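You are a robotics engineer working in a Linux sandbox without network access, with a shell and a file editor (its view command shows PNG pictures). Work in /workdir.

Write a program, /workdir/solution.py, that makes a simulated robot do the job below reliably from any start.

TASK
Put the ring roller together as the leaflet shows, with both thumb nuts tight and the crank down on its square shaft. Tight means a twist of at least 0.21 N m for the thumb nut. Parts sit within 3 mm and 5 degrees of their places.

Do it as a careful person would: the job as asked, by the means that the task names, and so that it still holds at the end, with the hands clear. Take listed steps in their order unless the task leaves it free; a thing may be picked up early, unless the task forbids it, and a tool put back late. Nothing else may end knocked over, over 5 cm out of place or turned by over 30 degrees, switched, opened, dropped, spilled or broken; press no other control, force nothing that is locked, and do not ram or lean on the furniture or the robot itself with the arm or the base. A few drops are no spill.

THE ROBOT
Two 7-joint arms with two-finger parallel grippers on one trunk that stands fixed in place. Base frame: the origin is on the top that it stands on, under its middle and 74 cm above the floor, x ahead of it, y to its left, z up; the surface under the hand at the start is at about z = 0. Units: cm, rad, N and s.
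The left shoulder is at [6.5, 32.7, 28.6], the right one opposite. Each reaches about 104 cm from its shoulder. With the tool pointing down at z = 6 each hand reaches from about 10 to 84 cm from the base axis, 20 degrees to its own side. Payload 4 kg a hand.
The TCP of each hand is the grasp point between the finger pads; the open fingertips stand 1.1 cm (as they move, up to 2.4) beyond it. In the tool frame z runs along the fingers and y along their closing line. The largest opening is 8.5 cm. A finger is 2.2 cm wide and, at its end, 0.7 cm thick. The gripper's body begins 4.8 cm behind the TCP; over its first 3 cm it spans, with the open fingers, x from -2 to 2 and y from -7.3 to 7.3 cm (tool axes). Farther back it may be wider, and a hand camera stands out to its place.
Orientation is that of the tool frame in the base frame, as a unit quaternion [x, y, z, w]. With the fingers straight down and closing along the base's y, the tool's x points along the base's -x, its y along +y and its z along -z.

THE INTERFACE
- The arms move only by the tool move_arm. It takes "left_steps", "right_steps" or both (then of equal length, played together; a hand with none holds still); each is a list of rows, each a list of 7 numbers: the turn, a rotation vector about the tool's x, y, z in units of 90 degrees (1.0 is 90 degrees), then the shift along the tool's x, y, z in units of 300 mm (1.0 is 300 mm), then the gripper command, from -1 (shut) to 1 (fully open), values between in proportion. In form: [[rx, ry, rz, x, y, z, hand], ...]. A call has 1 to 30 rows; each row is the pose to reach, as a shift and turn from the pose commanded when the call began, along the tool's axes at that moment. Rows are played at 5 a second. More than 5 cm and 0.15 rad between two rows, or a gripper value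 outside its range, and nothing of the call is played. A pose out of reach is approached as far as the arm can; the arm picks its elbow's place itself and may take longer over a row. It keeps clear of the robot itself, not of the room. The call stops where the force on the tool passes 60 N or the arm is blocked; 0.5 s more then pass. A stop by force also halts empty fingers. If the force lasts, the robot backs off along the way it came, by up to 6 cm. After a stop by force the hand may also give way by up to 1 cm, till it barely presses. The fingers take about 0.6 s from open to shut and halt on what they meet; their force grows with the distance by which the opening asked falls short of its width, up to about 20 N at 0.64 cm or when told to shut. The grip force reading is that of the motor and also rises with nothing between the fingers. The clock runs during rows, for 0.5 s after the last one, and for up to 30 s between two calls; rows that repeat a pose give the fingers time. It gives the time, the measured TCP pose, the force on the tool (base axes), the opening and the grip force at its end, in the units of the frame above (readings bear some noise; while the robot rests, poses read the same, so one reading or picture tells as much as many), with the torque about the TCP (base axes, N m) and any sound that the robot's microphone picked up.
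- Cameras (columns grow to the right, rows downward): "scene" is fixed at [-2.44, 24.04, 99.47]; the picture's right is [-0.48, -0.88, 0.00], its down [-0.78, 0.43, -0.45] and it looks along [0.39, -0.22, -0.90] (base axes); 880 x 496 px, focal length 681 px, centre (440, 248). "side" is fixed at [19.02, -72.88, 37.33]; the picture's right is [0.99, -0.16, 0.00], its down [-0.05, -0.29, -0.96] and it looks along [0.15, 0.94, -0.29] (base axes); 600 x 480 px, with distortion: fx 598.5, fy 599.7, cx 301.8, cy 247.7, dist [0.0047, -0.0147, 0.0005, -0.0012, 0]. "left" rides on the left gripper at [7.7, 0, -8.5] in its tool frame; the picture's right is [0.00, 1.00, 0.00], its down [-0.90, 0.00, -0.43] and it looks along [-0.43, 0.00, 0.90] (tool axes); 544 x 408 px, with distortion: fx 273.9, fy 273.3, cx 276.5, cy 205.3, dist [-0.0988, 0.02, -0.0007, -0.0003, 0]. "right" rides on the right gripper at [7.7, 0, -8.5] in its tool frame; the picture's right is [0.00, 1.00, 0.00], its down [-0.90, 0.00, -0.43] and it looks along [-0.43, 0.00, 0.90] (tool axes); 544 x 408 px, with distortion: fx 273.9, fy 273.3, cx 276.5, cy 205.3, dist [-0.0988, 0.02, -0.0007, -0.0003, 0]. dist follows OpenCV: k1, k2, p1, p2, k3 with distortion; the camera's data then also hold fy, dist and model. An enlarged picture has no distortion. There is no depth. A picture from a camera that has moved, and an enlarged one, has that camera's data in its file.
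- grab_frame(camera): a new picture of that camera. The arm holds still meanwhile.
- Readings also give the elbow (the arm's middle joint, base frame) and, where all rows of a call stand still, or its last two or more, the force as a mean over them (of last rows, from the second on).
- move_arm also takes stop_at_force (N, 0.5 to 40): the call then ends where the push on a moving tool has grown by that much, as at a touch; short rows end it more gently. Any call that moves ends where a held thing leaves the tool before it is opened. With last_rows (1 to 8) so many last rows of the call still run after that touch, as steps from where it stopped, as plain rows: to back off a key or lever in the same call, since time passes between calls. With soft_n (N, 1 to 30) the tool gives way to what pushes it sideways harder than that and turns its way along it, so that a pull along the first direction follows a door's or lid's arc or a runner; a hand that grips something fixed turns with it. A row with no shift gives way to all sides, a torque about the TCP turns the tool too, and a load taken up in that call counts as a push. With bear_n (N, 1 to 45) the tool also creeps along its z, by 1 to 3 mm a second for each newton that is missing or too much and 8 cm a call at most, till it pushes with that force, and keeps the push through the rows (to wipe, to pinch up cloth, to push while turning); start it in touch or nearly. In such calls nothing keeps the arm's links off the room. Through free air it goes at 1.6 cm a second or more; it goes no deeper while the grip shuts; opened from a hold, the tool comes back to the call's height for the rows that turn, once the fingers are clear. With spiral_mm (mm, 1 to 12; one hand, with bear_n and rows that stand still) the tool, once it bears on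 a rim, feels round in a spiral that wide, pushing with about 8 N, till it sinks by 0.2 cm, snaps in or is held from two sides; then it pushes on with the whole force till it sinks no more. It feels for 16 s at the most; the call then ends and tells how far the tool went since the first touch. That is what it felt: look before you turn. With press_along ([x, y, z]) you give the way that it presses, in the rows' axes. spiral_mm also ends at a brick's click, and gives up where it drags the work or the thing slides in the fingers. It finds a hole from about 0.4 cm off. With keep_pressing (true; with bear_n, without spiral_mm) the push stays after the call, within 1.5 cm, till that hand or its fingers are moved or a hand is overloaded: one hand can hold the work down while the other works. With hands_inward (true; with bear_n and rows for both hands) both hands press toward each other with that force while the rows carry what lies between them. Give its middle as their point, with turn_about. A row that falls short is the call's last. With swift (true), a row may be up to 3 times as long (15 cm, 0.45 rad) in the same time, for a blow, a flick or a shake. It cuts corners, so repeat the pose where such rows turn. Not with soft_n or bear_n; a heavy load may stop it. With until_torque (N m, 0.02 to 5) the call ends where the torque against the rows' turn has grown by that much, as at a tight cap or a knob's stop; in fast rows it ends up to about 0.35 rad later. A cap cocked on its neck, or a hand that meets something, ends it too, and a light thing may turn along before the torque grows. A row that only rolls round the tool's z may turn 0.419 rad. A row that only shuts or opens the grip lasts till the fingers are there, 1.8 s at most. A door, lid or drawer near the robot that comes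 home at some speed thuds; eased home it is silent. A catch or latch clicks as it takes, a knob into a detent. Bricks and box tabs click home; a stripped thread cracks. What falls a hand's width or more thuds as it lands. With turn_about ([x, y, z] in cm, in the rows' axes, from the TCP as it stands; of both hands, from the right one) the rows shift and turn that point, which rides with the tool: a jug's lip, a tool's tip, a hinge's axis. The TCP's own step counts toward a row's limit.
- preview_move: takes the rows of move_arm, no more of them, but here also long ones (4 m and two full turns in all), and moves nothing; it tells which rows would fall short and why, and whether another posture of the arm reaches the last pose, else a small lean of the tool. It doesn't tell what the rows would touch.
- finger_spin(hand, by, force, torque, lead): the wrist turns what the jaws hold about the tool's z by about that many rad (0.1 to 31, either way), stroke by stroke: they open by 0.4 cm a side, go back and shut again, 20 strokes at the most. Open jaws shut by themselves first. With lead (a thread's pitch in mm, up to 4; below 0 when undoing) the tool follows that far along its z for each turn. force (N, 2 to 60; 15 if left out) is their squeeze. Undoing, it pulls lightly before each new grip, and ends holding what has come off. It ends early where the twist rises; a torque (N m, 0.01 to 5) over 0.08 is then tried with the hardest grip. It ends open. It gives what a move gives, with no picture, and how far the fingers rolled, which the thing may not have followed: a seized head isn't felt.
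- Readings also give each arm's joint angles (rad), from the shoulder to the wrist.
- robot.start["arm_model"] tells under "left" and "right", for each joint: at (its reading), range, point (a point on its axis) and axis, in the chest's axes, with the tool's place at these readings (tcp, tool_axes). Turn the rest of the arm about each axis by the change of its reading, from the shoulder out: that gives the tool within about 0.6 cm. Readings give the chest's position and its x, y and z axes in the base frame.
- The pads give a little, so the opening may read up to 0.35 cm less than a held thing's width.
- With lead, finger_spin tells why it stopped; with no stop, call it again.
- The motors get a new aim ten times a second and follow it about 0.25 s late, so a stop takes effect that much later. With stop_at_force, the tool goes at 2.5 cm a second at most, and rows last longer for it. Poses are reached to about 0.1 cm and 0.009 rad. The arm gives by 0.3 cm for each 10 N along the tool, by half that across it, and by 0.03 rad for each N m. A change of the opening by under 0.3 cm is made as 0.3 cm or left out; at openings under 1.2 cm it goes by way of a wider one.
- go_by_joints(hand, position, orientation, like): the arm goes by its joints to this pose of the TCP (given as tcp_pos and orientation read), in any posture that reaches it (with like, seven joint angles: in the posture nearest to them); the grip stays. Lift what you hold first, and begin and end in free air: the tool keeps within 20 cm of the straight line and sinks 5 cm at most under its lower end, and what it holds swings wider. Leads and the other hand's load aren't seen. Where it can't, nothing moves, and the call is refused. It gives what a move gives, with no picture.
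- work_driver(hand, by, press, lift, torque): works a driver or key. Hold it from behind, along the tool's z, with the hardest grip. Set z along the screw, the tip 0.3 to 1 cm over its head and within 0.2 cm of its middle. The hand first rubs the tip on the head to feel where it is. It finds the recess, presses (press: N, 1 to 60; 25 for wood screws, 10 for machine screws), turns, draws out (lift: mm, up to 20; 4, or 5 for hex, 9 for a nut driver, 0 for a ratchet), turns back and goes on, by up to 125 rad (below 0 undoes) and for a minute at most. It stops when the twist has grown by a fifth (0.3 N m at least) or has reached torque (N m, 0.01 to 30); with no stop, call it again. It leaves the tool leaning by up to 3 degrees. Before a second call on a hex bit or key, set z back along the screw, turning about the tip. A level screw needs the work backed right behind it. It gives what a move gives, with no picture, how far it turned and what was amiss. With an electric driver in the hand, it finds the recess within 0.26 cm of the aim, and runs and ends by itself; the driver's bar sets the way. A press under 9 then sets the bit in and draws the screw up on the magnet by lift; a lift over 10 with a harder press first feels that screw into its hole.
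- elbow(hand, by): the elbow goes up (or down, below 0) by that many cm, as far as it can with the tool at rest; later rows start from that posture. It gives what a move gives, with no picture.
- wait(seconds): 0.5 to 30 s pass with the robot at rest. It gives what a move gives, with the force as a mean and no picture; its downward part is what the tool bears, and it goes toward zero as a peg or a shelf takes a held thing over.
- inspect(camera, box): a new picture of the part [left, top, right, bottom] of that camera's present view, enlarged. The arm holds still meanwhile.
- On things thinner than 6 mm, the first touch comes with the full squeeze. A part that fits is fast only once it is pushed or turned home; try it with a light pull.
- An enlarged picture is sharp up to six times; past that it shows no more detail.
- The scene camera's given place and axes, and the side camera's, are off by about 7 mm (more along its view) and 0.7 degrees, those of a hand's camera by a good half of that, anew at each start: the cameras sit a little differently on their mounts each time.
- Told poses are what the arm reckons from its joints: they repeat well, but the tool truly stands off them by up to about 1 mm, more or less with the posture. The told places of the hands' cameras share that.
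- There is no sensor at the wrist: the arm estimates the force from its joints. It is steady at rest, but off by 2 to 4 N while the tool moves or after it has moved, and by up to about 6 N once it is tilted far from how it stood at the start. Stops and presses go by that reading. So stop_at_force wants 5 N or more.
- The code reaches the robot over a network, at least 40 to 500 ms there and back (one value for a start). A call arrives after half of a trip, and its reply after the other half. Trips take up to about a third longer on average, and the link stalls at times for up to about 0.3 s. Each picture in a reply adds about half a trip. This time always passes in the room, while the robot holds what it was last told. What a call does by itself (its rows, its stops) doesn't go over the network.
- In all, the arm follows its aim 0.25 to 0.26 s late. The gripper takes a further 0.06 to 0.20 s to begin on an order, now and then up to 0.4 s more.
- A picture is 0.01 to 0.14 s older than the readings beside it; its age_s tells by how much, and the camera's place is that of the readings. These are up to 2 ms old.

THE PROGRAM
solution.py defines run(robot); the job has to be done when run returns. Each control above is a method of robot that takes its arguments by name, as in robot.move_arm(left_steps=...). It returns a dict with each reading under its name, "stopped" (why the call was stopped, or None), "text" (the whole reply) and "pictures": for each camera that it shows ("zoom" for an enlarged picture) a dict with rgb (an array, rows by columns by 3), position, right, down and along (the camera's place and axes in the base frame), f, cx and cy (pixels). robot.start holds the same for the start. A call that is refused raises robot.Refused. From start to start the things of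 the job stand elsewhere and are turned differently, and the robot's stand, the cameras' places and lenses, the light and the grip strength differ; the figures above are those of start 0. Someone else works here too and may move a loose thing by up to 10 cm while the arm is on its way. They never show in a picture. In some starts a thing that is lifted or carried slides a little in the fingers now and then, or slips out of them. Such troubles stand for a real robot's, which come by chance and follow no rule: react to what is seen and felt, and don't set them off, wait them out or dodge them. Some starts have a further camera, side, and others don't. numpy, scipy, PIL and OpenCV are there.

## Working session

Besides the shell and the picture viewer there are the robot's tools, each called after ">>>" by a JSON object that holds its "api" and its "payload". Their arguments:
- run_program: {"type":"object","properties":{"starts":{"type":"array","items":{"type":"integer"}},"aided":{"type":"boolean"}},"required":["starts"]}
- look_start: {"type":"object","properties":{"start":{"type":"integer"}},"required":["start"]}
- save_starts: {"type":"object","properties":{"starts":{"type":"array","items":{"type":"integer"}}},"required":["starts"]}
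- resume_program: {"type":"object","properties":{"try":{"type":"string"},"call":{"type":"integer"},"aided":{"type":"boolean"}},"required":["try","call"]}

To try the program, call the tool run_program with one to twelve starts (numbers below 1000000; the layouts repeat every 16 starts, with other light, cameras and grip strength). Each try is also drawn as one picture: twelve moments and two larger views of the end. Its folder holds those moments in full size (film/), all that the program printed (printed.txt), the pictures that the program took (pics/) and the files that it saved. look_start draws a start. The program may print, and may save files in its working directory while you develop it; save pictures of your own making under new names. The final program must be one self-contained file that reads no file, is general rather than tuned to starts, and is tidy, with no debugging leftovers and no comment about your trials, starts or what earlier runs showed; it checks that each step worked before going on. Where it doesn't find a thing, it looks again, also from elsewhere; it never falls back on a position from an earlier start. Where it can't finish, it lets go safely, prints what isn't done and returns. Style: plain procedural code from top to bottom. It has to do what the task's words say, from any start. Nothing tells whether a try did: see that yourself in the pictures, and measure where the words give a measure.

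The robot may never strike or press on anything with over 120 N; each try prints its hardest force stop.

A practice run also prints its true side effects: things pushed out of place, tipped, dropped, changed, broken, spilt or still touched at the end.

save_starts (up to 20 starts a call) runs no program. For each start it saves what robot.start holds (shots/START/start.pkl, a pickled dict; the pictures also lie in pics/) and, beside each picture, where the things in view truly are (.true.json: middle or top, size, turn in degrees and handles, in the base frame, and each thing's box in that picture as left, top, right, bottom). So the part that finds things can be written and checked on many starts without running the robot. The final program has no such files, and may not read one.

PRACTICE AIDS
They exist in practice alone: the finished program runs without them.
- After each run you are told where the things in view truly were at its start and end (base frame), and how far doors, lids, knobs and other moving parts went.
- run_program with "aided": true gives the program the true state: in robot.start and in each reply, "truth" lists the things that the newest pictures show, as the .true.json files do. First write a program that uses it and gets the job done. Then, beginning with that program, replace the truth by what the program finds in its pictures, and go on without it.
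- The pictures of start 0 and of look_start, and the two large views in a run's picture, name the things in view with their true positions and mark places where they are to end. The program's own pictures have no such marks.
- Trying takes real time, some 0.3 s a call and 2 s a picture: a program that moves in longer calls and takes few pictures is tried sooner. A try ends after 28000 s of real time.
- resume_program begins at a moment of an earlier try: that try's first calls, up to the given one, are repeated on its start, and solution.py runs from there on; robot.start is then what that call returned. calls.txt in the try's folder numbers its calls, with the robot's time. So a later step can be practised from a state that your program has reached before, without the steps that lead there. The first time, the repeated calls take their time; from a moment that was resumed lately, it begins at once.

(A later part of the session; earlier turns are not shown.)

```bash
cd /workdir && cat src/00_header.py src/10_frames.py src/20_shapes.py src/21_things.py src/22_robot.py
```

```text
"""Puts the ring roller together: bushes, grooved rollers, drive roller, bridge, thumb nuts and crank.

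Lengths are in cm, and a place is a 4 x 4 pose in the base frame. Every thing has a model made of convex
pieces, which is laid over the pictures to measure it and drawn into a height map to keep clear of it.
All that is known about the room and the robot is kept in one dict, called world.
"""
from functools import cache
from itertools import product

import cv2
import numpy as np
from numpy.linalg import inv, norm
from scipy.optimize import least_squares
from scipy.spatial import ConvexHull
from scipy.spatial.transform import Rotation

HANDS = ("left", "right")


# ---------------------------------------------------------------- poses

def pose(position=(0, 0, 0), rotation=np.eye(3)):
    matrix = np.eye(4)
    matrix[:3, :3], matrix[:3, 3] = rotation, position
    return matrix


def turn(axis, degrees):
    return twist(np.r_[np.eye(3)["xyz".index(axis)] * np.radians(degrees), 0, 0, 0])


def twist(vector):
    """The pose given by a rotation vector followed by a shift."""
    return pose(vector[3:], cv2.Rodrigues(np.array(vector[:3], float))[0])


def untwist(matrix):
    return np.r_[Rotation.from_matrix(matrix[:3, :3]).as_rotvec(), matrix[:3, 3]]


def raised(matrix, height):
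    return pose((0, 0, height)) @ matrix


def carried(matrix, points):
    return np.asarray(points) @ matrix[:3, :3].T + matrix[:3, 3]


def heading(matrix):
    return np.degrees(np.arctan2(matrix[1, 0], matrix[0, 0]))


def tilt(matrix):
    return np.degrees(np.arccos(np.clip(matrix[2, 2], -1, 1)))


def ramp(value, low, high):
    return np.clip((value - low) / (high - low), 0, 1)


def unit(vectors):
    return vectors / (norm(vectors, axis=-1, keepdims=True) + 1e-12)


# ---------------------------------------------------------------- shapes

PAINTS = ("green", "steel", "dark", "bronze", "yellow", "red", "wood", "hole")


def edge_marks(start, end, first_normal, second_normal, spacing):
    """Points along an edge: place, direction, the normals of both faces, and the length each stands for."""
    length = norm(end - start)
    count = max(1, round(length / spacing))
    return [np.r_[start + (end - start) * (k + 0.5) / count, (end - start) / length, first_normal, second_normal,
                  length / count] for k in range(count)]


def solid(paint, corners, spacing=0.3):
    """A convex piece of a thing."""
    hull = ConvexHull(corners)
    normals = hull.equations[:, :3]
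    marks = []
    for face, neighbours in enumerate(hull.neighbors):
        for corner, other in enumerate(neighbours):
            if other > face and normals[face] @ normals[other] < 0.9999:
                ends = hull.points[np.delete(hull.simplices[face], corner)]
                marks += edge_marks(*ends, normals[face], normals[other], spacing)
    middle = hull.points.mean(0)
    return dict(paint=paint, corners=hull.points[hull.vertices], marks=np.array(marks), middle=middle,
                radius=norm(hull.points - middle, axis=1).max(), planes=np.unique(hull.equations.round(5), axis=0))


def ring(radius, z, x=0.0, y=0.0, sides=32):
    """A level polygon whose mean radius is the given one; four sides give a square of that half width."""
    angles = (np.arange(sides) + 0.5) * 2 * np.pi / sides
    radius *= np.sqrt(2) if sides == 4 else 2 / (1 + np.cos(np.pi / sides))
    return np.c_[x + radius * np.cos(angles), y + radius * np.sin(angles), np.full(sides, z)]


def lathe(paint, profile, x=0.0, y=0.0, sides=32):
    return solid(paint, np.vstack([ring(radius, z, x, y, sides) for radius, z in profile]))


def block(paint, xs, ys, zs, spacing=0.3):
    return solid(paint, list(product(xs, ys, zs)), spacing)


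def model(solids, holes=(), blur=0.04):
    """A thing's shape: convex pieces, rims of holes as (corners, 1 if it opens upward else -1), and its edges' blur."""
    marks = [piece["marks"] for piece in solids]
    for corners, side in holes:
        facing = np.array([0.0, 0.0, side])
        marks.append(np.vstack([edge_marks(a, b, facing, facing, 0.2)
                                for a, b in zip(corners, np.roll(corners, 1, axis=0))]))
    paints = [PAINTS.index(piece["paint"]) for piece in solids] + [PAINTS.index("hole")] * len(holes)
    corners = np.vstack([piece["corners"] for piece in solids])
    middle = (corners.min(0) + corners.max(0)) / 2
    return dict(solids=solids, holes=holes, marks=np.vstack(marks), corners=corners, middle=middle, blur=blur,
                paints=np.repeat(paints, [len(m) for m in marks]), radius=norm(corners - middle, axis=1).max())


def touches(shape, points, margin):
    """Whether any of these points, given in the shape's frame, lies in it or within the margin of it."""
    return any(((points @ piece["planes"][:, :3].T + piece["planes"][:, 3]).max(1) < margin).any()
               for piece in shape["solids"])


def middle_of(thing):
    return carried(thing["place"], thing["shape"]["middle"])


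# ---------------------------------------------------------------- the things

PLATE_TOP = 2.0
POSTS = ((-3.0, 4.5), (-3.0, -4.5))
SHAFT = (3.4, 0.0)
BOLTS = tuple(product((-5.4, 5.4), (-9.4, 9.4)))
LEAFLET_LEAN = 0.49
ROUND_PARTS = ("bush", "roller", "drive", "nut")
PARTS = ROUND_PARTS + ("bridge", "crank")

SHAPES = dict(
    plate=model([block("green", (-7, 7), (-11, 11), (0, PLATE_TOP), 0.5)]
                + [lathe("steel", [(0.6, PLATE_TOP), (0.6, 6.35), (0.5, 6.5)], *at, 20) for at in POSTS]
                + [lathe("steel", [(0.5, 6.5), (0.5, 7.25), (0.4, 7.45)], *at, 20) for at in POSTS]
                + [lathe("steel", [(1.0, PLATE_TOP), (1.0, 2.15), (0.6, 2.55)], *at, 20) for at in BOLTS],
                [(ring(0.84, PLATE_TOP, *SHAFT), 1)]),
    bush=model([lathe("bronze", [(1.45, 0), (1.45, 0.3)]), lathe("bronze", [(1.0, 0.3), (1.0, 3.25), (0.88, 3.5)])],
               [(ring(0.64, 3.5), 1), (ring(0.64, 0), -1)]),
    roller=model([lathe("steel", [(2.4, 0), (2.5, 0.1), (2.5, 0.6), (2.25, 0.68)]),
                  lathe("steel", [(2.25, 0.68), (2.25, 2.32)]),
                  lathe("steel", [(2.4, 3), (2.5, 2.9), (2.5, 2.4), (2.25, 2.32)])],
                 [(ring(1.08, 3), 1), (ring(1.08, 0), -1)], 0.07),
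    drive=model([lathe("steel", [(0.65, 0), (0.8, 0.2), (0.8, 1.5)]), lathe("steel", [(1.2, 1.5), (1.2, 1.8)]),
                 lathe("steel", [(2.4, 1.8), (2.5, 1.9), (2.5, 4.7), (2.4, 4.8)]),
                 lathe("steel", [(0.8, 4.8), (0.8, 6.05)]),
                 lathe("steel", [(0.55, 6.05), (0.55, 8.55), (0.39, 8.9)], sides=4)], blur=0.07),
    bridge=model([block("yellow", (-1.5, 1.5), (-6.2, 6.2), (0, 1)), block("yellow", (1.45, 8.2), (-1.6, 1.6), (0, 1))],
                 [(ring(radius, z, x, y), 2 * z - 1) for z in (0, 1)
                  for radius, x, y in ((0.66, 0, 4.5), (0.66, 0, -4.5), (0.86, 6.4, 0))]),
    nut=model([lathe("bronze", [(0.9, 0), (0.9, 0.4)]),
               lathe("bronze", [(1.44, 0.4), (1.5, 0.46), (1.5, 1.44), (1.44, 1.5)])],
              [(ring(0.53, 1.5), 1), (ring(0.53, 0), -1)]),
    crank=model([lathe("red", [(1.4, 0), (1.4, 3.2)]), block("red", (1, 11), (-0.87, 0.87), (2.42, 3.18)),
                 lathe("dark", [(0.57, 3.18), (1.12, 5.1), (1.15, 7.4), (0.86, 7.8)], 10.05)],
                [(ring(0.585, 3.2, sides=4), 1), (ring(0.585, 0, sides=4), -1)]),
    crank_rest=model([block("wood", (-7.5, 7.5), (-2.6, 2.6), (0, 1.2)), block("wood", (4.3, 6.7), (-2, 2), (1.2, 3.6)),
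                      lathe("wood", [(0.38, 1.2), (0.38, 2.8)], -4.55, sides=12)]),
    roller_rest=model([block("wood", (-3.6, 3.6), (-3.6, 3.6), (0, 2.2))], [(ring(0.85, 2.2), 1)]),
    leaflet=model([solid("steel", [(x, y, z) for y in (-21.5, 21.5)
                                   for x, z in ((front, 0), (front, 1.9 * front), (front + 2, 1.9 * front + 3.8), (19.3, 0))], 9)
                   for front in range(0, 14, 2)]))


def resting(name, rotation):
    """The pose of a thing that lies on the table, turned like that, with its middle over the origin."""
    shape = SHAPES[name]
    middle = carried(rotation, shape["middle"])
    return pose((-middle[0], -middle[1], -carried(rotation, shape["corners"])[:, 2].min())) @ rotation


def describe(name, paint, count, stances, spins=(0,)):
    """Stances are (rotation, degrees of heading after which it looks alike); spins are look-alike turns about z."""
    return dict(name=name, shape=SHAPES[name], paint=paint, count=count, spins=spins,
                stances=[(resting(name, rotation), period) for rotation, period in stances])


KINDS = {kind["name"]: kind for kind in (
    describe("plate", "green", 1, [(pose(), 180)], (0, 180)),
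    describe("crank", "red", 1, [(turn("y", 14), 360), (pose(), 360), (turn("x", 91), 360), (turn("x", -91), 360),
                                 (turn("y", 153), 360)]),
    describe("bridge", "yellow", 1, [(pose(), 360)]),
    describe("crank_rest", "wood", 1, [(pose(), 180)], (0, 180)),
    describe("roller_rest", "wood", 1, [(pose(), 90)]),
    describe("bush", "bronze", 2, [(pose(), 1), (turn("y", 98.7), 360), (turn("y", 180), 1)]),
    describe("nut", "bronze", 2, [(pose(), 1), (turn("y", 90), 360), (turn("y", 180), 1)]),
    describe("drive", "steel", 1, [(pose(), 1), (turn("y", 90), 360), (turn("y", 46), 360)], (0, 22, 45, 67)),
    describe("roller", "steel", 2, [(pose(), 1), (turn("y", 90), 180)]))}


# ---------------------------------------------------------------- the robot's own shape

UPPER_ARM, FOREARM, WRIST = 42.08, 31.44, 30.95
OPEN = 8.5
COLUMN = 5.0


def fingertip(width):
    """How far the fingertips stand beyond the TCP at this opening."""
    return np.sqrt(5.7 ** 2 - (width / 2 - 0.6) ** 2) - 3.28


def finger_boxes(width):
    half, tip = width / 2, fingertip(width)
    one = [((-1.1, 1.1), (half, half + 0.7), (tip - 3.7, tip)),
           ((-0.8, 0.8), (half, half + 1.25), (tip - 3.7, tip - 0.6)),
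           ((-1.35, 1.35), (half + 0.3, half + 3.0), (tip - 5.5, tip - 3.7))]
    return one + [(xs, (-ys[1], -ys[0]), zs) for xs, ys, zs in one]


def body_boxes(width):
    span = 5.9 + 0.16 * width
    return [((-2, 2), (-4, 4), (-7.8, -4.7)), ((-2, 2), (-span, span), (-9.5, fingertip(width) - 7)),
            ((-5.4, 3.8), (-3.8, 3.8), (-13, -7.8)), ((3.8, 9.8), (-1.6, 1.6), (-12, -8.1)),
            ((-4.6, 7.8), (-4.6, 4.6), (-17, -13)), ((-4.6, 4.6), (-4.6, 4.6), (-35, -17))]


def box_points(boxes, spacing):
    """Points on the faces of these boxes."""
    clouds = []
    for box in boxes:
        grid = np.array(list(product(*(np.linspace(low, high, int((high - low) / spacing) + 2) for low, high in box))))
        clouds.append(grid[((grid == grid.min(0)) | (grid == grid.max(0))).any(1)])
    return np.vstack(clouds)


@cache
def hand_points(width):
    return np.vstack([box_points(finger_boxes(width), 0.6), box_points(body_boxes(width), 1.2)])


def tool_place(world, hand):
    reading = world["reading"]
    return pose(reading[hand + "_tcp_pos"], Rotation.from_quat(reading[hand + "_orientation"]).as_matrix())


def opening(world, hand):
    return world["reading"][hand + "_gripper_width"]


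def robot_balls(world, camera):
    """Balls (x, y, z, radius) that fill the robot, but for the hand that carries this camera."""
    limbs = [((0, 0, 0), (0, 0, 20), 4.5), ((2.5, 0, 5), (-10, 0, 5), 4.0)]
    for hand in HANDS:
        shoulder, tool = world["shoulder"][hand], tool_place(world, hand)
        elbow, wrist = world["reading"][hand + "_elbow"], carried(tool, (0, 0, -WRIST))
        limbs += [(shoulder * (1, 1, 0.1), shoulder, 5.0), (shoulder, elbow, 6.0)]
        if hand != camera:
            limbs += [(elbow, wrist, 6.0), (wrist, carried(tool, (0, 0, -2)), 6.0),
                      (carried(tool, (4, 0, -15)), carried(tool, (8, 0, -10)), 4.5)]
    return np.vstack([np.c_[np.linspace(start, end, 12), np.full(12, radius)] for start, end, radius in limbs])
```

```bash
cd /workdir && cat src/60_motion.py src/70_survey.py
```

```text
# ---------------------------------------------------------------- moving the arms

DOWN = turn("y", 180)
MAP_CORNER, MAP_CELL, MAP_SIZE = np.array([-40.0, -110.0]), 0.2, (700, 1100)


def joints(world, hand, places):
    """The joint angles that reach these tool places with the elbow up, the third joint at zero left out."""
    places = np.reshape(places, (-1, 4, 4))
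    wrist = places[:, :3, 3] - WRIST * places[:, :3, 2] - world["shoulder"][hand]
    span = norm(wrist, axis=1)
    swing = np.arctan2(wrist[:, 1], wrist[:, 0])
    elbow = np.arccos(np.clip((span ** 2 - UPPER_ARM ** 2 - FOREARM ** 2) / (2 * UPPER_ARM * FOREARM), -1, 1))
    lean = np.arccos(wrist[:, 2] / span) - np.arctan2(FOREARM * np.sin(elbow), UPPER_ARM + FOREARM * np.cos(elbow))
    rest = Rotation.from_euler("ZY", np.c_[swing, lean + elbow]).inv().as_matrix() @ places[:, :3, :3] * (-1, -1, 1)
    side = np.where(rest[:, 0, 2] >= 0, 1, -1)
    return np.c_[swing, lean, elbow, np.arctan2(side * rest[:, 1, 2], side * rest[:, 0, 2]),
                 side * np.arccos(np.clip(rest[:, 2, 2], -1, 1)), np.arctan2(side * rest[:, 2, 1], -side * rest[:, 2, 0])]


def tool_axes(angles):
    forearm = Rotation.from_euler("ZY", np.c_[angles[:, 0], angles[:, 1] + angles[:, 2]])
    return (forearm * Rotation.from_euler("ZYZ", angles[:, 3:] + (0, 0, np.pi))).as_matrix()


def strain(world, hand, places):
    """A cost that grows as the arm nears its joints' limits at these tool places, and is infinite at them."""
    swing, _, elbow, twisted, bend, roll = np.abs(joints(world, hand, places)).T
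    nearness = np.c_[ramp(swing, 1.6, 2.4), ramp(elbow, 2.2, 2.48), ramp(-elbow, -0.8, -0.3), ramp(bend, 1.6, 1.98),
                     ramp(roll, 1.7, 2.8)]
    return np.where(nearness.max(1) < 1, 2 * (nearness ** 2).sum(1) + 0.4 * twisted, np.inf)


def feet(world):
    """Where the two arms and the mast stand on the table."""
    return [shoulder[:2] for shoulder in world["shoulder"].values()] + [np.zeros(2)]


def height_map(things, margins, columns=()):
    """Maps of how high the things, the wall and the robot's columns stand, each widened by one of the margins."""
    pieces = [carried(thing["place"], piece["corners"]) for thing in things for piece in thing["shape"]["solids"]]
    pieces += [ring(COLUMN, 45, *at) for at in columns]
    for thing in things:
        if thing["kind"] == "leaflet":
            square = pose(carried(thing["place"], (25, 0, 0))) @ turn("z", 90 * round(heading(thing["place"]) / 90))
            pieces.append(carried(square, list(product((0, 40), (-150, 150), [50]))))
    heights = np.zeros(MAP_SIZE[::-1], np.float32)
    for corners in sorted(pieces, key=lambda corners: corners[:, 2].max()):
        fill_hull(heights, (corners[:, :2] - MAP_CORNER) / MAP_CELL, corners[:, 2].max())
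    return [grown(heights, margin / MAP_CELL) for margin in margins]


def sunk(heights, place, points):
    """How far the deepest of these points lies under the height map when carried to this place."""
    points = carried(place, points)
    return (pick_pixels(heights, (points[:, :2] - MAP_CORNER) / MAP_CELL) - points[:, 2]).max()


def rows_between(start, path, step):
    """The path as evenly spaced places that are near enough together to be rows."""
    places = [start] + list(path)
    legs = [untwist(inv(a) @ b) for a, b in zip(places, places[1:])]
    times = np.cumsum([0] + [max(norm(leg[:3]) / 0.135, norm(leg[3:]) / step, 1e-6) for leg in legs])
    rows = []
    for time in np.linspace(0, times[-1], int(np.ceil(times[-1])) + 1)[1:]:
        k = min(np.searchsorted(times, time, "right"), len(legs)) - 1
        rows.append(places[k] @ twist(legs[k] * (time - times[k]) / (times[k + 1] - times[k])))
    return rows


def steps(world, hand, places):
    back = inv(tool_place(world, hand))
    return [[*(untwist(back @ place) / np.repeat([np.pi / 2, 30], 3)).tolist(), world["grip"][hand]] for place in places]


def set_grip(world, hand, width):
    world["grip"][hand] = float(np.clip(2 * width / OPEN - 1, -1, 1))


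def move(world, hand, path, step=4.5, **options):
    """Takes the tool along the path; False if it was stopped, fell short or lost what it held."""
    rows = rows_between(tool_place(world, hand), path, step)
    while rows:
        now, rows = rows[:22], rows[22:]
        world["reading"] = world["robot"].move_arm(**{hand + "_steps": steps(world, hand, now)}, **options)
        error = untwist(inv(now[-1]) @ tool_place(world, hand))
        if world["reading"]["stopped"] or norm(error[:3]) > 0.06 or norm(error[3:]) > 0.8:
            return False
    return True


def grip(world, hand, width):
    set_grip(world, hand, width)
    move(world, hand, [tool_place(world, hand)])


def eased(needs, slope):
    """The least values along a path that meet the needs and change no faster than the slope."""
    apart = np.abs(np.subtract.outer(np.arange(len(needs)), np.arange(len(needs))))
    return np.maximum((needs - slope * np.maximum(apart - 2, 0)).max(1), 0)


def route(world, hand, start, goal, points):
    """A path of tool places that winds the wrist the short way and takes these tool points clear of everything."""
    angles = joints(world, hand, [start, goal])
    wrists = np.array([carried(place, (0, 0, -WRIST)) for place in (start, goal)]) - world["shoulder"][hand]
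    count = int(max(norm(wrists[1] - wrists[0]), norm(goal[:3, 3] - start[:3, 3]), 12 * np.abs(np.diff(angles, axis=0)).max()) / 1.5) + 2
    line = np.linspace(*wrists, count)
    line[:, :2] *= np.maximum(min(32, *norm(wrists[:, :2], axis=1)) / norm(line[:, :2], axis=1, keepdims=True), 1)
    path = [pose(wrist + world["shoulder"][hand], axes) @ pose((0, 0, WRIST))
            for wrist, axes in zip(line, tool_axes(np.linspace(*angles, count)))]
    for foot in feet(world):
        away = unit(np.array([carried(place, (0, 0, -8))[:2] for place in path]) - foot)
        gaps = [(carried(place, points)[:, :2] - foot) @ np.c_[way, way[::-1] * (1, -1)] for place, way in zip(path, away)]
        needs = np.array([(COLUMN + 3 - gap[np.abs(gap[:, 1]) < COLUMN + 1, 0]).max(initial=0) for gap in gaps])
        needs = np.minimum(needs, 1.5 * np.minimum(np.arange(count), np.arange(count)[::-1]))
        path = [pose((*(way * push), 0)) @ place for place, way, push in zip(path, away, eased(needs, 1))]
    path = [start] + path + [goal]
    heights, = height_map(world["things"], [1.0])
    needs = np.array([min(sunk(np.maximum(heights, 1.5), place, points) + 2.5, 35) for place in path])
    return [raised(place, lift) for place, lift in zip(path, eased(needs, 1.5))] + [goal]


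def tool_points(world, hand):
    held = world["held"]
    if held and held["hand"] == hand:
        return np.vstack([hand_points(held["width"]), carried(inv(held["grasp"]), held["shape"]["marks"][:, :3])])
    return np.vstack([hand_points(OPEN), box_points(finger_boxes(3.0), 1.0) + (0, 0, 1)])


def travel(world, hand, goal):
    """Takes the tool over the things to a place in free air, the other arm having made way."""
    park(world, HANDS[hand == "left"])
    world["parked"][hand] = False
    return fly(world, hand, goal)


def fly(world, hand, goal):
    return move(world, hand, route(world, hand, tool_place(world, hand), goal, tool_points(world, hand)))


def parking_place(world, hand):
    side = np.sign(world["shoulder"][hand][1])
    return pose((world["shoulder"][hand] + (14, 31 * side, 4))) @ turn("z", 180 + 65 * side) @ DOWN


def park(world, hand):
    if not world["parked"][hand]:
        world["parked"][hand] = fly(world, hand, parking_place(world, hand))


def park_both(world):
    for hand in HANDS:
        park(world, hand)


# ---------------------------------------------------------------- looking round

def without(things, *left_out):
    return [thing for thing in things if not any(thing is other for other in left_out)]


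def loose(world, name):
    return [thing for thing in world["things"] if thing["kind"] == name and not thing["seated"]]


def seated(world, name):
    return next(thing for thing in world["things"] if thing["kind"] == name and thing["seated"])


def notice(world, view, target=None):
    """Brings what is known up to date with a view: measures things anew, forgets those gone, adds new ones."""
    for thing in [thing for thing in world["things"] if thing["kind"] in KINDS and not thing["seated"]]:
        others = without(world["things"], thing)
        before = sighting(view, thing["kind"], thing["place"], others)
        if before["share"] < 0.5:
            continue
        there = paint_match(view, thing["shape"], thing["place"], in_line(view, thing["shape"], thing["place"], others)) > 0.35
        sharper = before["scale"] * before["share"] > 1.2 * thing["scale"] * thing["share"]
        if thing is not target and there and not sharper:
            continue
        seen = settle(view, thing["kind"], thing["place"], others)
        if seen["quality"] > (0.58 if thing is target else FOUND):
            thing.update(seen)
        elif before["share"] > 0.7 or thing is target:
            world["things"] = others
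    world["things"] += search(view, SMALL_PAINTS, world["things"])


def scan(world, camera, paints):
    """Looks at all this camera sees, and then closely at each patch of these paints that nothing explains."""
    whole = look(world, camera)
    world["things"] = [thing for thing in world["things"] if thing["seated"] or thing["kind"] not in PARTS
                       or sighting(whole, thing["kind"], thing["place"], without(world["things"], thing))["share"] < 0.7
                       or paint_match(whole, thing["shape"], thing["place"], without(world["things"], thing)) > 0.15]
    looked = []
    for paint in paints:
        for _ in range(7):
            if not any(missing(world, name) for name, kind in KINDS.items() if kind["paint"] == paint):
                break
            points = [on_level(whole, box[:2] + box[2:] / 2, 1.5) for box in patches(whole, paint, world["things"])]
            points = [point for point in points if all(norm(point - earlier) > 4 for earlier in looked)]
            if not points:
                break
            looked.append(min(points, key=lambda point: norm(point - world["plate"][:3, 3])))
            notice(world, look(world, camera, looked[-1], 11))


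def missing(world, name):
    sure = [thing for thing in world["things"] if thing["kind"] == name and (thing["seated"] or thing["quality"] > 0.56)]
    return len(sure) < KINDS[name]["count"]


def viewpoints(world, hand, target, distance):
    """Costs and tool places, free of all things, from which the hand's camera looks down on the target."""
    places = []
    for degrees, lean in product(range(0, 360, 15), (0, 20, -20)):
        tool = turn("z", degrees) @ DOWN @ turn("y", lean)
        camera = tool @ world["mount"][hand]
        places.append(pose(target - carried(camera, (0, -0.15 * distance, distance))) @ tool)
    heights, = height_map(world["things"], [3.0], feet(world))
    costs = strain(world, hand, places) + np.array([tilt(place @ DOWN) / 15 for place in places])
    return [(cost, place) for cost, place in zip(costs, places) if cost < np.inf and sunk(heights, place, hand_points(OPEN)) < -3]


def effort(world, hand, places):
    """A cost for getting this hand to these places from where the arms are."""
    change = np.abs(joints(world, hand, places) - joints(world, hand, tool_place(world, hand)))
    return 0.2 * change.max(1) + 0.1 * change[:, 0] + 0.5 * world["parked"][hand]


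def look_from_above(world, target, distance):
    """Takes the handier camera over the target; returns its hand, or None."""
    options = [(cost + effort(world, hand, place)[0], hand, place)
               for hand in HANDS for cost, place in viewpoints(world, hand, target, distance)]
    if not options:
        return None
    _, hand, place = min(options, key=lambda option: option[0])
    set_grip(world, hand, OPEN)
    travel(world, hand, place)
    return hand


SEARCH_POINTS = tuple(np.array([x, y, 0.0]) for x, y in ((20, -45), (18, 0), (20, 45), (42, 35), (42, -35), (10, -16), (10, 16),
                                                        (45, 0), (40, 62), (40, -62)))


def survey(world, names):
    """Looks for the things of these kinds, from the mast and then with the hands, until all are known."""
    for point in (None,) + SEARCH_POINTS:
        paints = [paint for paint in SMALL_PAINTS if any(KINDS[name]["paint"] == paint and missing(world, name) for name in names)]
        if not paints:
            return
        if point is None:
            park_both(world)
            scan(world, "scene", SMALL_PAINTS)
        else:
            hand = look_from_above(world, point, 42)
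            if hand:
                scan(world, hand, paints)


def find_bench(world):
    """Finds the leaflet and, roughly, the base plate."""
    views = [look(world, "scene")]
    for point in SEARCH_POINTS:
        world["things"] = [find_leaflet(views)]
        plates = search(views[-1], ["green"], world["things"])
        if plates:
            plate = best_of(plates)
            world["things"].append(dict(plate, seated=True))
            world["plate"] = pose((*plate["place"][:2, 3], 0)) @ turn("z", heading(plate["place"]))
            return True
        hand = look_from_above(world, point, 48)
        views += [look(world, hand)] if hand else []
    return False


def plate_in(world, view, spread):
    others = without(world["things"], seated(world, "plate"))
    return measure(view, "plate", world["plate"], spread, others, (FROM_AFAR, BY_EDGES))


def calibrate(world):
    """Measures the plate from two sides with each hand, and so its place and how each camera really sits."""
    shots = []
    for hand in sorted(HANDS, key=lambda hand: -norm(world["shoulder"][hand] - world["plate"][:3, 3])):
        options = viewpoints(world, hand, world["plate"][:3, 3], 33)
        pairs = [(first_cost + second_cost + effort(world, hand, first)[0] + 2 * first[:3, 0] @ second[:3, 0], first, second)
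                 for (first_cost, first), (second_cost, second) in product(options, options)]
        for place in min(pairs, key=lambda pair: pair[0])[1:] if pairs else ():
            travel(world, hand, place)
            view = look(world, hand, world["plate"][:3, 3], 13.5)
            plate = plate_in(world, view, (0.02, 0.02, 0.1, 2, 2, 0.6))
            if plate["quality"] > FOUND:
                shots.append((hand, view["told"], inv(view["place"]) @ plate["place"]))

    def unpack(values):
        return pose((*values[:2], 0)) @ turn("z", values[2]), dict(zip(HANDS, (twist(values[3:9]), twist(values[9:]))))

    def misfit(values):
        plate, errors = unpack(values)
        gaps = [untwist(inv(plate) @ told @ errors[hand] @ seen) / np.repeat([0.002, 0.04], 3) for hand, told, seen in shots]
        return np.concatenate(gaps + [values[3:] / np.tile(np.repeat([0.008, 0.4], 3), 2)])

    if len(shots) < 2:
        return False
    start = np.r_[world["plate"][:2, 3], heading(world["plate"]), np.zeros(12)]
    world["plate"], errors = unpack(least_squares(misfit, start).x)
    world["mount_error"].update(errors)
    park_both(world)
    view = look(world, "scene", world["plate"][:3, 3], 15)
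    plate = plate_in(world, view, (0.008, 0.008, 0.02, 2, 2, 1.5))
    shift = world["plate"] @ inv(plate["place"]) if plate["quality"] > FOUND else pose()
    world["mount_error"]["scene"] = inv(view["told"]) @ shift @ view["told"]
    leaflet, plate = world["things"]
    leaflet["place"], plate["place"] = shift @ leaflet["place"], world["plate"]
    return True


def wake(robot):
    """What is known at the start."""
    start = robot.start
    world = dict(robot=robot, reading=start, things=[], held=None, balked=[], parked=dict.fromkeys(HANDS, False),
                 grip=dict.fromkeys(HANDS, 1.0), lens={}, mount={}, mount_error={}, table_colour={})
    chest = pose(start["chest position"], np.transpose(start["chest axes"]))
    world["shoulder"] = {hand: carried(chest, (*start["arm_model"][hand]["point"][0][:2], 0)) for hand in HANDS}
    for camera, picture in start["pictures"].items():
        carrier = tool_place(world, camera) if camera in HANDS else pose()
        world["lens"][camera], world["mount_error"][camera] = lens_of(picture), pose()
        world["mount"][camera] = inv(carrier) @ camera_place(picture)
    return world


def clear_view(world):
    """Lifts both hands above all things and swings them out to the sides."""
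    for hand in HANDS:
        tool = tool_place(world, hand)
        move(world, hand, [raised(tool, max(33 - tool[2, 3], 0.1))])
        park(world, hand)
```

```bash
cd /workdir && cat src/80_plan.py
```

```text
# ---------------------------------------------------------------- choosing a grasp

ALL_ROUND = tuple(range(0, 360, 15))
HOVER = pose((0, 0, -7))
LETTING_GO = 0.9
ROOMS = (dict(margin=1.2, slack=2.0, cost=0.0), dict(margin=0.6, slack=1.4, cost=0.7), dict(margin=0.2, slack=0.9, cost=2.0))


def grips(point, width, reach, yaws, pitches, cost=0.0, roll=0):
    """Grasps with the pads' middle line on this point of a part and the fingertips that far beyond it."""
    tip = pose((0, 0, reach - fingertip(width)))
    return [dict(tool=pose(point) @ turn("x", roll) @ turn("z", yaw) @ DOWN @ turn("y", pitch) @ tip, width=width, cost=cost)
            for yaw, pitch in product(yaws, pitches)]


def upper_side(thing):
    """For a round part that lies on its side, the direction about its axis that points up; else None."""
    up = thing["place"][2, :3]
    return np.degrees(np.arctan2(up[1], up[0])) if thing["kind"] in ROUND_PARTS and abs(up[2]) < 0.95 else None


def grasps_for(thing):
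    """The ways of holding a part: the tool's place in the part's frame, the width held, and a cost."""
    name, side = thing["kind"], upper_side(thing)
    if name == "bridge":
        return (grips((3, 0, 0.5), 3.2, 0.35, (0, 180), [0]) + grips((4.2, 0, 0.5), 3.2, 0.35, (0, 180), [0], 2)
                + grips((3.6, 0, 0.7), 3.2, 0.15, (0, 180), (-20, 20), 2)
                + [grasp for y in (-3, 3) for grasp in grips((0, y, 0.5), 3.0, 0.35, (90, 270), [0], 4)])
    if name == "crank":
        return ([grasp for x, reach, yaw in product((3, 4, 5, 6, 7), (1.2, 0.7, 0.4), (0, 180))
                 for grasp in grips((x, 0, 2.8), 1.75, reach, [yaw], range(-30, 31, 15), abs(x - 4.5) / 2 + 1.2 - reach + yaw / 120)]
                + [grasp for x, roll in product((3, 4.5, 6), (-90, 90))
                   for grasp in grips((x, 0, 2.8), 0.76, 0.7, (0, 180), (-20, 0, 20), 1 + abs(x - 4.5) / 2, roll)]
                + grips((10.05, 0, 6), 2.28, 0.3, (90, 270), (-60, -45, -30, 30, 45, 60), 5))
    if side is not None:
        yaws, pitches = (side, side + 180), range(-135, 136, 15)
    else:
        yaws, pitches = ALL_ROUND, (-15, 0, 15, 30, 45) if tilt(thing["place"]) < 90 else (-150, -135, 180)
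    width, holds = dict(bush=(2.0, [(2.1, 1.3, 0), (2.1, 0.35, 2)]), roller=(5.0, [(1.5, 1.3, 0), (1.5, 0.8, 0.5)]),
                        drive=(5.0, [(3.3, 1.3, 0), (3.3, 0.7, 0.3)]), nut=(3.0, [(0.95, 0.75, 0), (1.1, 0.25, 1)]))[name]
    return [grasp for height, reach, cost in holds for grasp in grips((0, 0, height), width, reach, yaws, pitches, cost)]


def room_maps(world, things):
    return height_map(things, [room["margin"] for room in ROOMS], feet(world))


def room_at(maps, place, width, widest):
    """A cost for how little room the hand has at this place, and the opening that it has room for."""
    for heights, room in zip(maps, ROOMS):
        opened = min(width + min(room["slack"], widest), OPEN)
        if all(sunk(heights, place, hand_points(each)) < -0.08 for each in (opened, width + 0.5)):
            return room["cost"], opened
    return np.inf, None


def hardship(world, hand, places):
    """A cost for having the tool at and over these places: strain, lean, and likeness to places it has failed to reach."""
    costs = np.max([strain(world, hand, each) for each in (places, places @ HOVER, raised(places, 9))], axis=0)
    lean = np.degrees(np.arccos(np.clip(-places[:, 2, 2], -1, 1)))
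    costs += lean / 22 + 5 * ramp(lean, 50, 80)
    for failed in (place for which, place in world["balked"] if which == hand):
        costs += 15 * ramp(-norm((places - failed)[:, :3] * (2, 2, 2, 0.1), axis=(1, 2)), -2.5, 0)
    return costs


def best_plan(world, thing, grasps, goals, hands=HANDS):
    """The cheapest hand, grasp and goal for taking a part to one of the goals (cost, place), or None."""
    tools = np.array([grasp["tool"] for grasp in grasps]).reshape(-1, 4, 4)
    starts, ends = thing["place"] @ tools, np.array([place for _, place in goals]).reshape(1, -1, 4, 4) @ tools[:, None]
    rows, columns = np.nonzero((starts[:, 2, 2, None] < 0.2) & (ends[..., 2, 2] < 0.2))
    if not len(rows):
        return None
    ends, costs = ends[rows, columns], []
    for hand in hands:
        taking = hardship(world, hand, starts) + effort(world, hand, starts) + [grasp["cost"] for grasp in grasps]
        carrying = 0.3 * np.abs(joints(world, hand, ends) - joints(world, hand, starts)[rows]).max(1)
        costs.append(taking[rows] + carrying + hardship(world, hand, ends) + np.array([cost for cost, _ in goals])[columns])
    costs, maps = np.array(costs), room_maps(world, without(world["things"], thing))
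    best, least, rooms = None, np.inf, {}
    for side, k in zip(*np.unravel_index(np.argsort(costs, axis=None), costs.shape)):
        if costs[side, k] >= least:
            break
        row, grasp = rows[k], grasps[rows[k]]
        if row not in rooms:
            rooms[row] = (0, OPEN) if thing is world["held"] else room_at(maps, starts[row], grasp["width"], OPEN)
            if rooms[row][1] and touches(thing["shape"], carried(grasp["tool"], hand_points(rooms[row][1])), 0.3):
                rooms[row] = (0 if thing is world["held"] else np.inf), None
        cost = costs[side, k] + rooms[row][0]
        if cost < least:
            cost += room_at(maps, ends[k], grasp["width"], LETTING_GO)[0]
        if cost < least:
            least = cost
            best = dict(cost=cost, hand=hands[side], grasp=grasp["tool"], width=grasp["width"], opening=rooms[row][1],
                        goal=goals[columns[k]][1])
    return best


def stretch(world, hand, spots):
    """A cost for spots too near this hand's shoulder, or too far from it, for the tool to stand upright there."""
    distance = norm(spots - world["shoulder"][hand][:2], axis=-1)
    return 8 * (ramp(-distance, -31, -24) + ramp(distance, 62, 72))


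def free_goals(world, thing):
    """Goals for setting a part down, upright if it can be, on bare table among the other things."""
    name = thing["kind"]
    heights, = height_map(without(world["things"], thing), [thing["shape"]["radius"] + 2.5], feet(world))
    bounds = ConvexHull([middle_of(other)[:2] for other in world["things"] if other["kind"] != "leaflet"]
                        + list(carried(world["plate"], ring(21, 0))[:, :2])).equations
    spots = np.array(list(product(range(14, 54, 2), range(-60, 61, 2))))
    spots = spots[((spots @ bounds[:, :2].T + bounds[:, 2]).max(1) < 2) & (pick_pixels(heights, (spots - MAP_CORNER) / MAP_CELL) == 0)]
    space = np.min([norm(spots - foot, axis=1) for foot in feet(world)], axis=0)
    onward = np.min([stretch(world, hand, spots) + stretch(world, hand, carried(world["plate"], (-3, 0, 0))[:2]) for hand in HANDS], axis=0)
    costs = norm(spots - middle_of(thing)[:2], axis=1) / 25 + onward + 3 * ramp(-space, -20, -10) + 3 * ramp(spots[:, 0], 42, 56)
    stances = [stance @ turn("z", -(upper_side(thing) or 0)) for stance, _ in KINDS[name]["stances"]]
    stances = [(tilt(stance) / 12, stance) for stance in stances[:1] + (stances[2:4] if name == "crank" else stances[1:2])]
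    if thing is world["held"]:
        stances.append((25, resting(name, pose(rotation=thing["place"][:3, :3]))))
    goals = []
    while len(spots) and len(goals) < 48 * len(stances):
        spot = spots[costs.argmin()]
        goals += [(costs.min() + cost, pose((*spot, 0)) @ turn("z", yaw) @ stance)
                  for yaw, (cost, stance) in product(ALL_ROUND[::2], stances)]
        far = norm(spots - spot, axis=1) > 10
        spots, costs = spots[far], costs[far]
    return goals


def covers(thing, shape, place):
    """Whether a thing stands over any of this shape at this place."""
    heights, = height_map([thing], [0.2])
    return sunk(heights, place, shape["marks"][:, :3]) > 0.3
```

```bash
cd /workdir && cat src/90_steps.py
```

```text
# ---------------------------------------------------------------- handling parts

def known(world, thing):
    return any(thing is other for other in world["things"])


def reach_for(world, thing, plan):
    """Takes the open hand to where it hovers over its grasp on a part; False if it doesn't get there."""
    hand, tool = plan["hand"], thing["place"] @ plan["grasp"]
    set_grip(world, hand, plan["opening"])
    if travel(world, hand, tool @ HOVER):
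        return True
    world["balked"].append((hand, tool))
    return False


def close_on(world, thing, plan):
    """Goes in on a part from where the hand hovers and grips it; False, with the hand drawn back, if it isn't there."""
    hand, tool = plan["hand"], thing["place"] @ plan["grasp"]
    set_grip(world, hand, plan["opening"])
    if move(world, hand, [tool @ HOVER, tool], stop_at_force=12):
        grip(world, hand, 0)
        if abs(opening(world, hand) - plan["width"] + 0.1) < 0.4:
            world["things"], world["held"] = without(world["things"], thing), dict(thing, **plan)
            return True
        grip(world, hand, plan["opening"])
    else:
        world["balked"].append((hand, tool))
    move(world, hand, [tool_place(world, hand) @ HOVER], 3)
    return False


def pick(world, thing, planner):
    """Takes hold of a part as the planner says, after a close look at it."""
    plan = planner(thing)
    for _ in range(4):
        if not plan:
            return False
        hand, hover = plan["hand"], thing["place"] @ plan["grasp"] @ HOVER
        if not reach_for(world, thing, plan):
            plan = planner(thing)
            continue
        notice(world, look(world, hand, middle_of(thing), thing["shape"]["radius"] + 3), thing)
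        if not known(world, thing):
            notice(world, look(world, hand))
            return False
        plan = planner(thing)
        if plan and plan["hand"] == hand:
            change = untwist(inv(hover) @ thing["place"] @ plan["grasp"] @ HOVER)
            if norm(change[:3]) < 0.3 and norm(change[3:]) < 2.5:
                return close_on(world, thing, plan)
    return False


def still_held(world):
    """Whether the fingers, given time to shut, still have the part between them."""
    held = world["held"]
    grip(world, held["hand"], 0)
    if opening(world, held["hand"]) < 0.5 * held["width"]:
        world["held"] = None
        set_grip(world, held["hand"], OPEN)
    return world["held"] is not None


def held_place(world):
    return tool_place(world, world["held"]["hand"]) @ inv(world["held"]["grasp"])


def measure_held(world):
    """Measures anew how the part sits in the fingers; False if it can't be made out."""
    held = world["held"]
    hand, name, shape = held["hand"], held["kind"], held["shape"]
    tool = tool_place(world, hand)
    view = look(world, hand, carried(held_place(world), shape["middle"]), shape["radius"] + 0.8)

    def tried(degrees, spread, stages):
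        place = tool @ pose((0, 0, 1.5)) @ turn("y", degrees) @ pose((0, 0, -1.5)) @ inv(held["grasp"])
        return sighting(view, name, fit(view, shape, place, spread, stages, world["things"], tool[:3, :3]), world["things"])

    seen = tried(0, (0.01, 0.015, 0.015, 0.15, 0.08, 0.12), FINE)
    for degrees in (0, -20, 20, -45, 45):
        slid = best_of([tried(degrees, (0.02, 0.2, 0.04, 0.8, 0.1, 0.8), way + FINE[1:]) for way in (BY_PAINT, BY_EDGES)])
        seen = slid if slid["quality"] > seen["quality"] + 0.04 else seen
        if seen["quality"] > 0.68:
            break
    if seen["quality"] > FOUND:
        held["grasp"] = inv(seen["place"]) @ tool
    held["place"] = held_place(world)
    return seen["quality"] > FOUND


def carry(world, place):
    """Takes the held part over the things to a place in free air; False if it doesn't get there."""
    held = world["held"]
    if fly(world, held["hand"], place @ held["grasp"]):
        return True
    if still_held(world):
        world["balked"].append((held["hand"], place @ held["grasp"]))
    return False


def let_go(world):
    held, world["held"] = world["held"], None
    grip(world, held["hand"], opening(world, held["hand"]) + LETTING_GO + 0.1)
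    move(world, held["hand"], [tool_place(world, held["hand"]) @ HOVER], 3)


def set_down(world):
    """Puts the held part on a free piece of the table."""
    for _ in range(3):
        held = world["held"]
        if not held:
            return
        held["place"] = held_place(world)
        grasp = dict(tool=held["grasp"], width=held["width"], cost=0)
        plan = best_plan(world, held, [grasp], free_goals(world, held), [held["hand"]])
        if plan and carry(world, raised(plan["goal"], 3)):
            measure_held(world)
            move(world, held["hand"], [raised(plan["goal"], height) @ held["grasp"] for height in (2, 0)], stop_at_force=8)
            break
    if world["held"]:
        thing = dict(held, place=held_place(world))
        let_go(world)
        world["things"].append(thing)
        notice(world, look(world, held["hand"], middle_of(thing), thing["shape"]["radius"] + 4), thing)


def set_aside(world, thing):
    """Moves a part to where it is out of the way and easy to take; False if no hand can."""
    def planner(thing):
        return best_plan(world, thing, grasps_for(thing), free_goals(world, thing))

    if not planner(thing):
        return False
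    if pick(world, thing, planner):
        set_down(world)
    return True


# ---------------------------------------------------------------- putting it together

STEPS = ([("bush", pose((*at, PLATE_TOP))) for at in POSTS] + [("roller", pose((*at, 2.3))) for at in POSTS]
         + [("drive", pose((*SHAFT, 0.5))), ("bridge", pose((-3, 0, 5.5)))] + [("nut", pose((*at, 6.5))) for at in POSTS]
         + [("crank", pose((*SHAFT, 6.55)) @ turn("z", -90))])
ENTRY = dict(bush=5.45, roller=5.15, drive=1.5, bridge=3.9, nut=0.95, crank=2.9)
CRANK_SAG = pose((0, 0, 0.5)) @ turn("y", 3.5) @ pose((0, 0, -0.5))
THREAD_LEAD = 0.15
STROKE = 3.8
TORQUES = (0.33, 0.33, 0.3, 0.27, 0.25)


def seat_goals(world, name, seat):
    """The places at which a part would be on its seat, with a cost for those that leave the crank to be turned."""
    place = world["plate"] @ seat
    if name == "bridge":
        return [(0, place)]
    if name == "crank":
        square = (heading(inv(place) @ seated(world, "drive")["place"]) + 45) % 90 - 45
        return [(3 * (yaw != 0), place @ turn("z", square + yaw)) for yaw in (0, 90, 180, 270)]
    return [(1.5 * (name == "drive" and yaw % 90 != 0), place @ turn("z", yaw)) for yaw in ALL_ROUND]


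def read_square(world, crank):
    """Finds out how the drive roller's square stands: from the crank if that is on it, else by a look."""
    drive = seated(world, "drive")
    seen, top = crank, carried(drive["place"], (0, 0, 8))
    if offset(drive["place"], crank["place"])[0] > 1:
        hand = look_from_above(world, top, 22) or "scene"
        seen = measure(look(world, hand, top, 3), "drive", drive["place"], (0.005, 0.005, 0.5, 0.3, 0.3, 0.1),
                       without(world["things"], drive), [FINE])
    if seen["quality"] > FOUND:
        drive["place"] = drive["place"] @ turn("z", heading(inv(drive["place"]) @ seen["place"]))


def plate_shift(world, hand, part):
    """How far the plate seems off its place to this hand's camera, which is how far the arm is off here."""
    view = look(world, hand)
    others = without(world["things"], seated(world, "plate"), part) + [part]
    place = fit(view, SHAPES["plate"], world["plate"], (0.0003, 0.0003, 0.001, 0.1, 0.1, 0.01), FINE, others)
    return place @ inv(world["plate"]) if sighting(view, "plate", place, others)["quality"] > FOUND else pose()


def offset(goal, place):
    """How far a part is beside its goal, how far above it, and by how many degrees it leans."""
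    error = inv(goal) @ place
    return norm(error[:2, 3]), error[2, 3], tilt(error)


def lower_onto_seat(world):
    """Lines the held part up over its seat and lowers it till it is down, or a nut till it is on its stud."""
    held = world["held"]
    hand, name = held["hand"], held["kind"]
    entry, rest = ENTRY[name], ENTRY[name] * (name == "nut")
    for _ in range(3):
        if not carry(world, raised(held["goal"], entry + 2)) or not measure_held(world):
            return False
        goal = held["seat"] = plate_shift(world, hand, held) @ held["goal"]
        tool = goal @ held["grasp"]
        if room_at(room_maps(world, world["things"]), raised(tool, rest + 0.1), held["width"], LETTING_GO)[1] is None:
            return False
        move(world, hand, [raised(tool, entry + 0.4)], stop_at_force=10)
        move(world, hand, [raised(tool, rest - 0.1)], stop_at_force=10)
        for feeling in (False, True):
            if feeling:
                now = tool_place(world, hand)
                move(world, hand, [now], bear_n=15, spiral_mm=3, press_along=(-now[2, :3]).tolist())
            if not still_held(world):
                return False
            measure_held(world)
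            beside, above, lean = offset(goal, held["place"])
            if beside < 0.3 and above < rest + 0.22 and lean < 4:
                return True
            if beside > 0.4 or lean > 6 or name in ("nut", "crank"):
                break
        move(world, hand, [raised(tool_place(world, hand), max(entry + 1.5 - above, 1))], 2)
    return False


def stroke(world, hand, angle, advance=0.0):
    """Rolls the tool about its own axis by this many rad while it advances that far along it."""
    shares = np.linspace(0, 1, int(abs(angle) / 0.41) + 2)[1:]
    rows = [[0, 0, share * angle / (np.pi / 2), 0, 0, share * advance / 30, world["grip"][hand]] for share in shares]
    world["reading"] = world["robot"].move_arm(**{hand + "_steps": rows})


def wind_wrist(world, hand, roll):
    stroke(world, hand, roll - joints(world, hand, tool_place(world, hand))[0, 5])


def run_down(world):
    """Turns the nut that was just set on its stud most of the way down, in long strokes; False if it is gone."""
    nut = world["held"]
    hand, wide = nut["hand"], nut["width"] + LETTING_GO
    grip(world, hand, wide)
    upright = turn("z", heading(tool_place(world, hand) @ DOWN)) @ DOWN
    move(world, hand, [pose(carried(nut["seat"], (0, 0, ENTRY["nut"] + 2.45))) @ upright])
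    for _ in range(9):
        wind_wrist(world, hand, -STROKE / 2)
        grip(world, hand, 0)
        if abs(opening(world, hand) - nut["width"]) > 0.4:
            return False
        stroke(world, hand, STROKE, STROKE * THREAD_LEAD / (2 * np.pi))
        grip(world, hand, wide)
    wind_wrist(world, hand, -0.5)
    return True


def tighten(world):
    """Turns the nut between the fingers till it is tight, asking for less twist each time that they only slip."""
    for torque in TORQUES:
        world["reading"] = world["robot"].finger_spin(hand=world["held"]["hand"], by=8, lead=10 * THREAD_LEAD, torque=torque)
        if "rose to the torque" in (world["reading"]["stopped"] or ""):
            return True
    return False


def confirm(world, part):
    """Looks, if need be from two places, whether a part that was let go sits at its goal; notes it as seated or loose."""
    hand, name, shape, others = part["hand"], part["kind"], part["shape"], world["things"]
    sag = CRANK_SAG if name == "crank" else pose()
    part["place"], world["things"] = part["goal"], others + [part]
    for again in (False, True):
        if again:
            hand = look_from_above(world, middle_of(part), 28) or hand
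        goal = plate_shift(world, hand, part) @ part["goal"]
        view = look(world, hand, middle_of(part), shape["radius"] + 1)
        seen = measure(view, name, goal @ sag, (0.02, 0.02, 0.3, 0.1, 0.1, 0.6), others, (FINE, BY_EDGES, BY_PAINT))
        beside, above, lean = offset(goal, seen["place"] @ inv(sag))
        if seen["quality"] > FOUND and beside < 0.3 and above < 0.28 and lean < 4:
            part.update(seen, place=part["goal"] @ turn("z", heading(inv(goal) @ seen["place"])), seated=True)
            return True
    part.update(seen)
    if seen["quality"] < 0.6:
        notice(world, view, part)
    return False


def fit_part(world, name, seat):
    """Finds a part of this kind, frees it, and puts it on the seat; False if that can't be done."""
    def planner(thing):
        grasps = [grasp for grasp in grasps_for(thing) if name != "nut" or grasp["tool"][2, 2] < -0.999]
        return best_plan(world, thing, grasps, seat_goals(world, name, seat))

    goal = world["plate"] @ seat
    for _ in range(12):
        survey(world, [name])
        if not loose(world, name):
            return False
        thing = max(loose(world, name), key=lambda thing: thing["quality"] + covers(thing, thing["shape"], goal))
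        if name == "crank":
            read_square(world, thing)
        others = sorted((other for kind in PARTS for other in without(loose(world, kind), thing)),
                        key=lambda other: norm(middle_of(other) - middle_of(thing)))
        in_the_way = [other for other in others if covers(other, thing["shape"], goal)
                      or middle_of(other)[2] > middle_of(thing)[2] and covers(other, thing["shape"], thing["place"])]
        if in_the_way or not planner(thing):
            if not any(set_aside(world, other) for other in in_the_way or [thing] + others[:2]):
                return False
        elif pick(world, thing, planner):
            part = world["held"]
            threaded = name == "nut" and offset(goal, part["place"])[0] < 0.3
            if not (threaded or lower_onto_seat(world)):
                set_down(world)
                continue
            tight = name != "nut" or (threaded or run_down(world)) and tighten(world)
            let_go(world)
            if confirm(world, part):
                world["undone"] += [] if tight else ["tighten a nut"]
                return True
    return False


def turn_crank(world):
    """Swings the seated crank round to where the leaflet shows it; False if that can't be done."""
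    def angle_left():
        return heading(inv(seated(world, "crank")["place"]) @ world["plate"] @ STEPS[-1][1])

    for attempt in range(6):
        crank, angle = seated(world, "crank"), np.clip(angle_left(), -90, 90)
        arc = [crank["place"] @ turn("z", degrees) for degrees in np.linspace(0, angle, 13)]
        plan = best_plan(world, crank, [grasp for grasp in grasps_for(crank) if grasp["tool"][2, 2] < -0.8], [(0, arc[-1])])
        if not plan or abs(angle) < 1.5 + 0.5 * attempt:
            break
        if reach_for(world, crank, plan) and close_on(world, crank, plan):
            part = world["held"]
            move(world, plan["hand"], [place @ plan["grasp"] for place in arc], stop_at_force=15)
            part["goal"] = crank["place"] @ turn("z", heading(inv(crank["place"]) @ held_place(world)))
            let_go(world)
            if not confirm(world, part) and not fit_part(world, *STEPS[-1]):
                world["undone"].insert(0, "fit a crank")
                return False
    return abs(angle_left()) < 5


def assemble(world):
    """Does the job step by step, and strikes each step off the list of what is undone."""
    clear_view(world)
    if not (find_bench(world) and calibrate(world)):
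        return
    world["undone"].pop(0)
    survey(world, KINDS)
    for name, seat in STEPS:
        if not fit_part(world, name, seat):
            return
        world["undone"].pop(0)
    if turn_crank(world):
        world["undone"].pop(0)


def run(robot):
    world = wake(robot)
    world["undone"] = ["find the base plate"] + ["fit a " + name for name, _ in STEPS] + ["turn the crank as shown"]
    for stage in (assemble, set_down, park_both):
        try:
            stage(world)
        except robot.Refused as refusal:
            print("The robot refused a call:", refusal)
    print("Not done: " + ", ".join(world["undone"]) if world["undone"] else "The ring roller is put together.")
```

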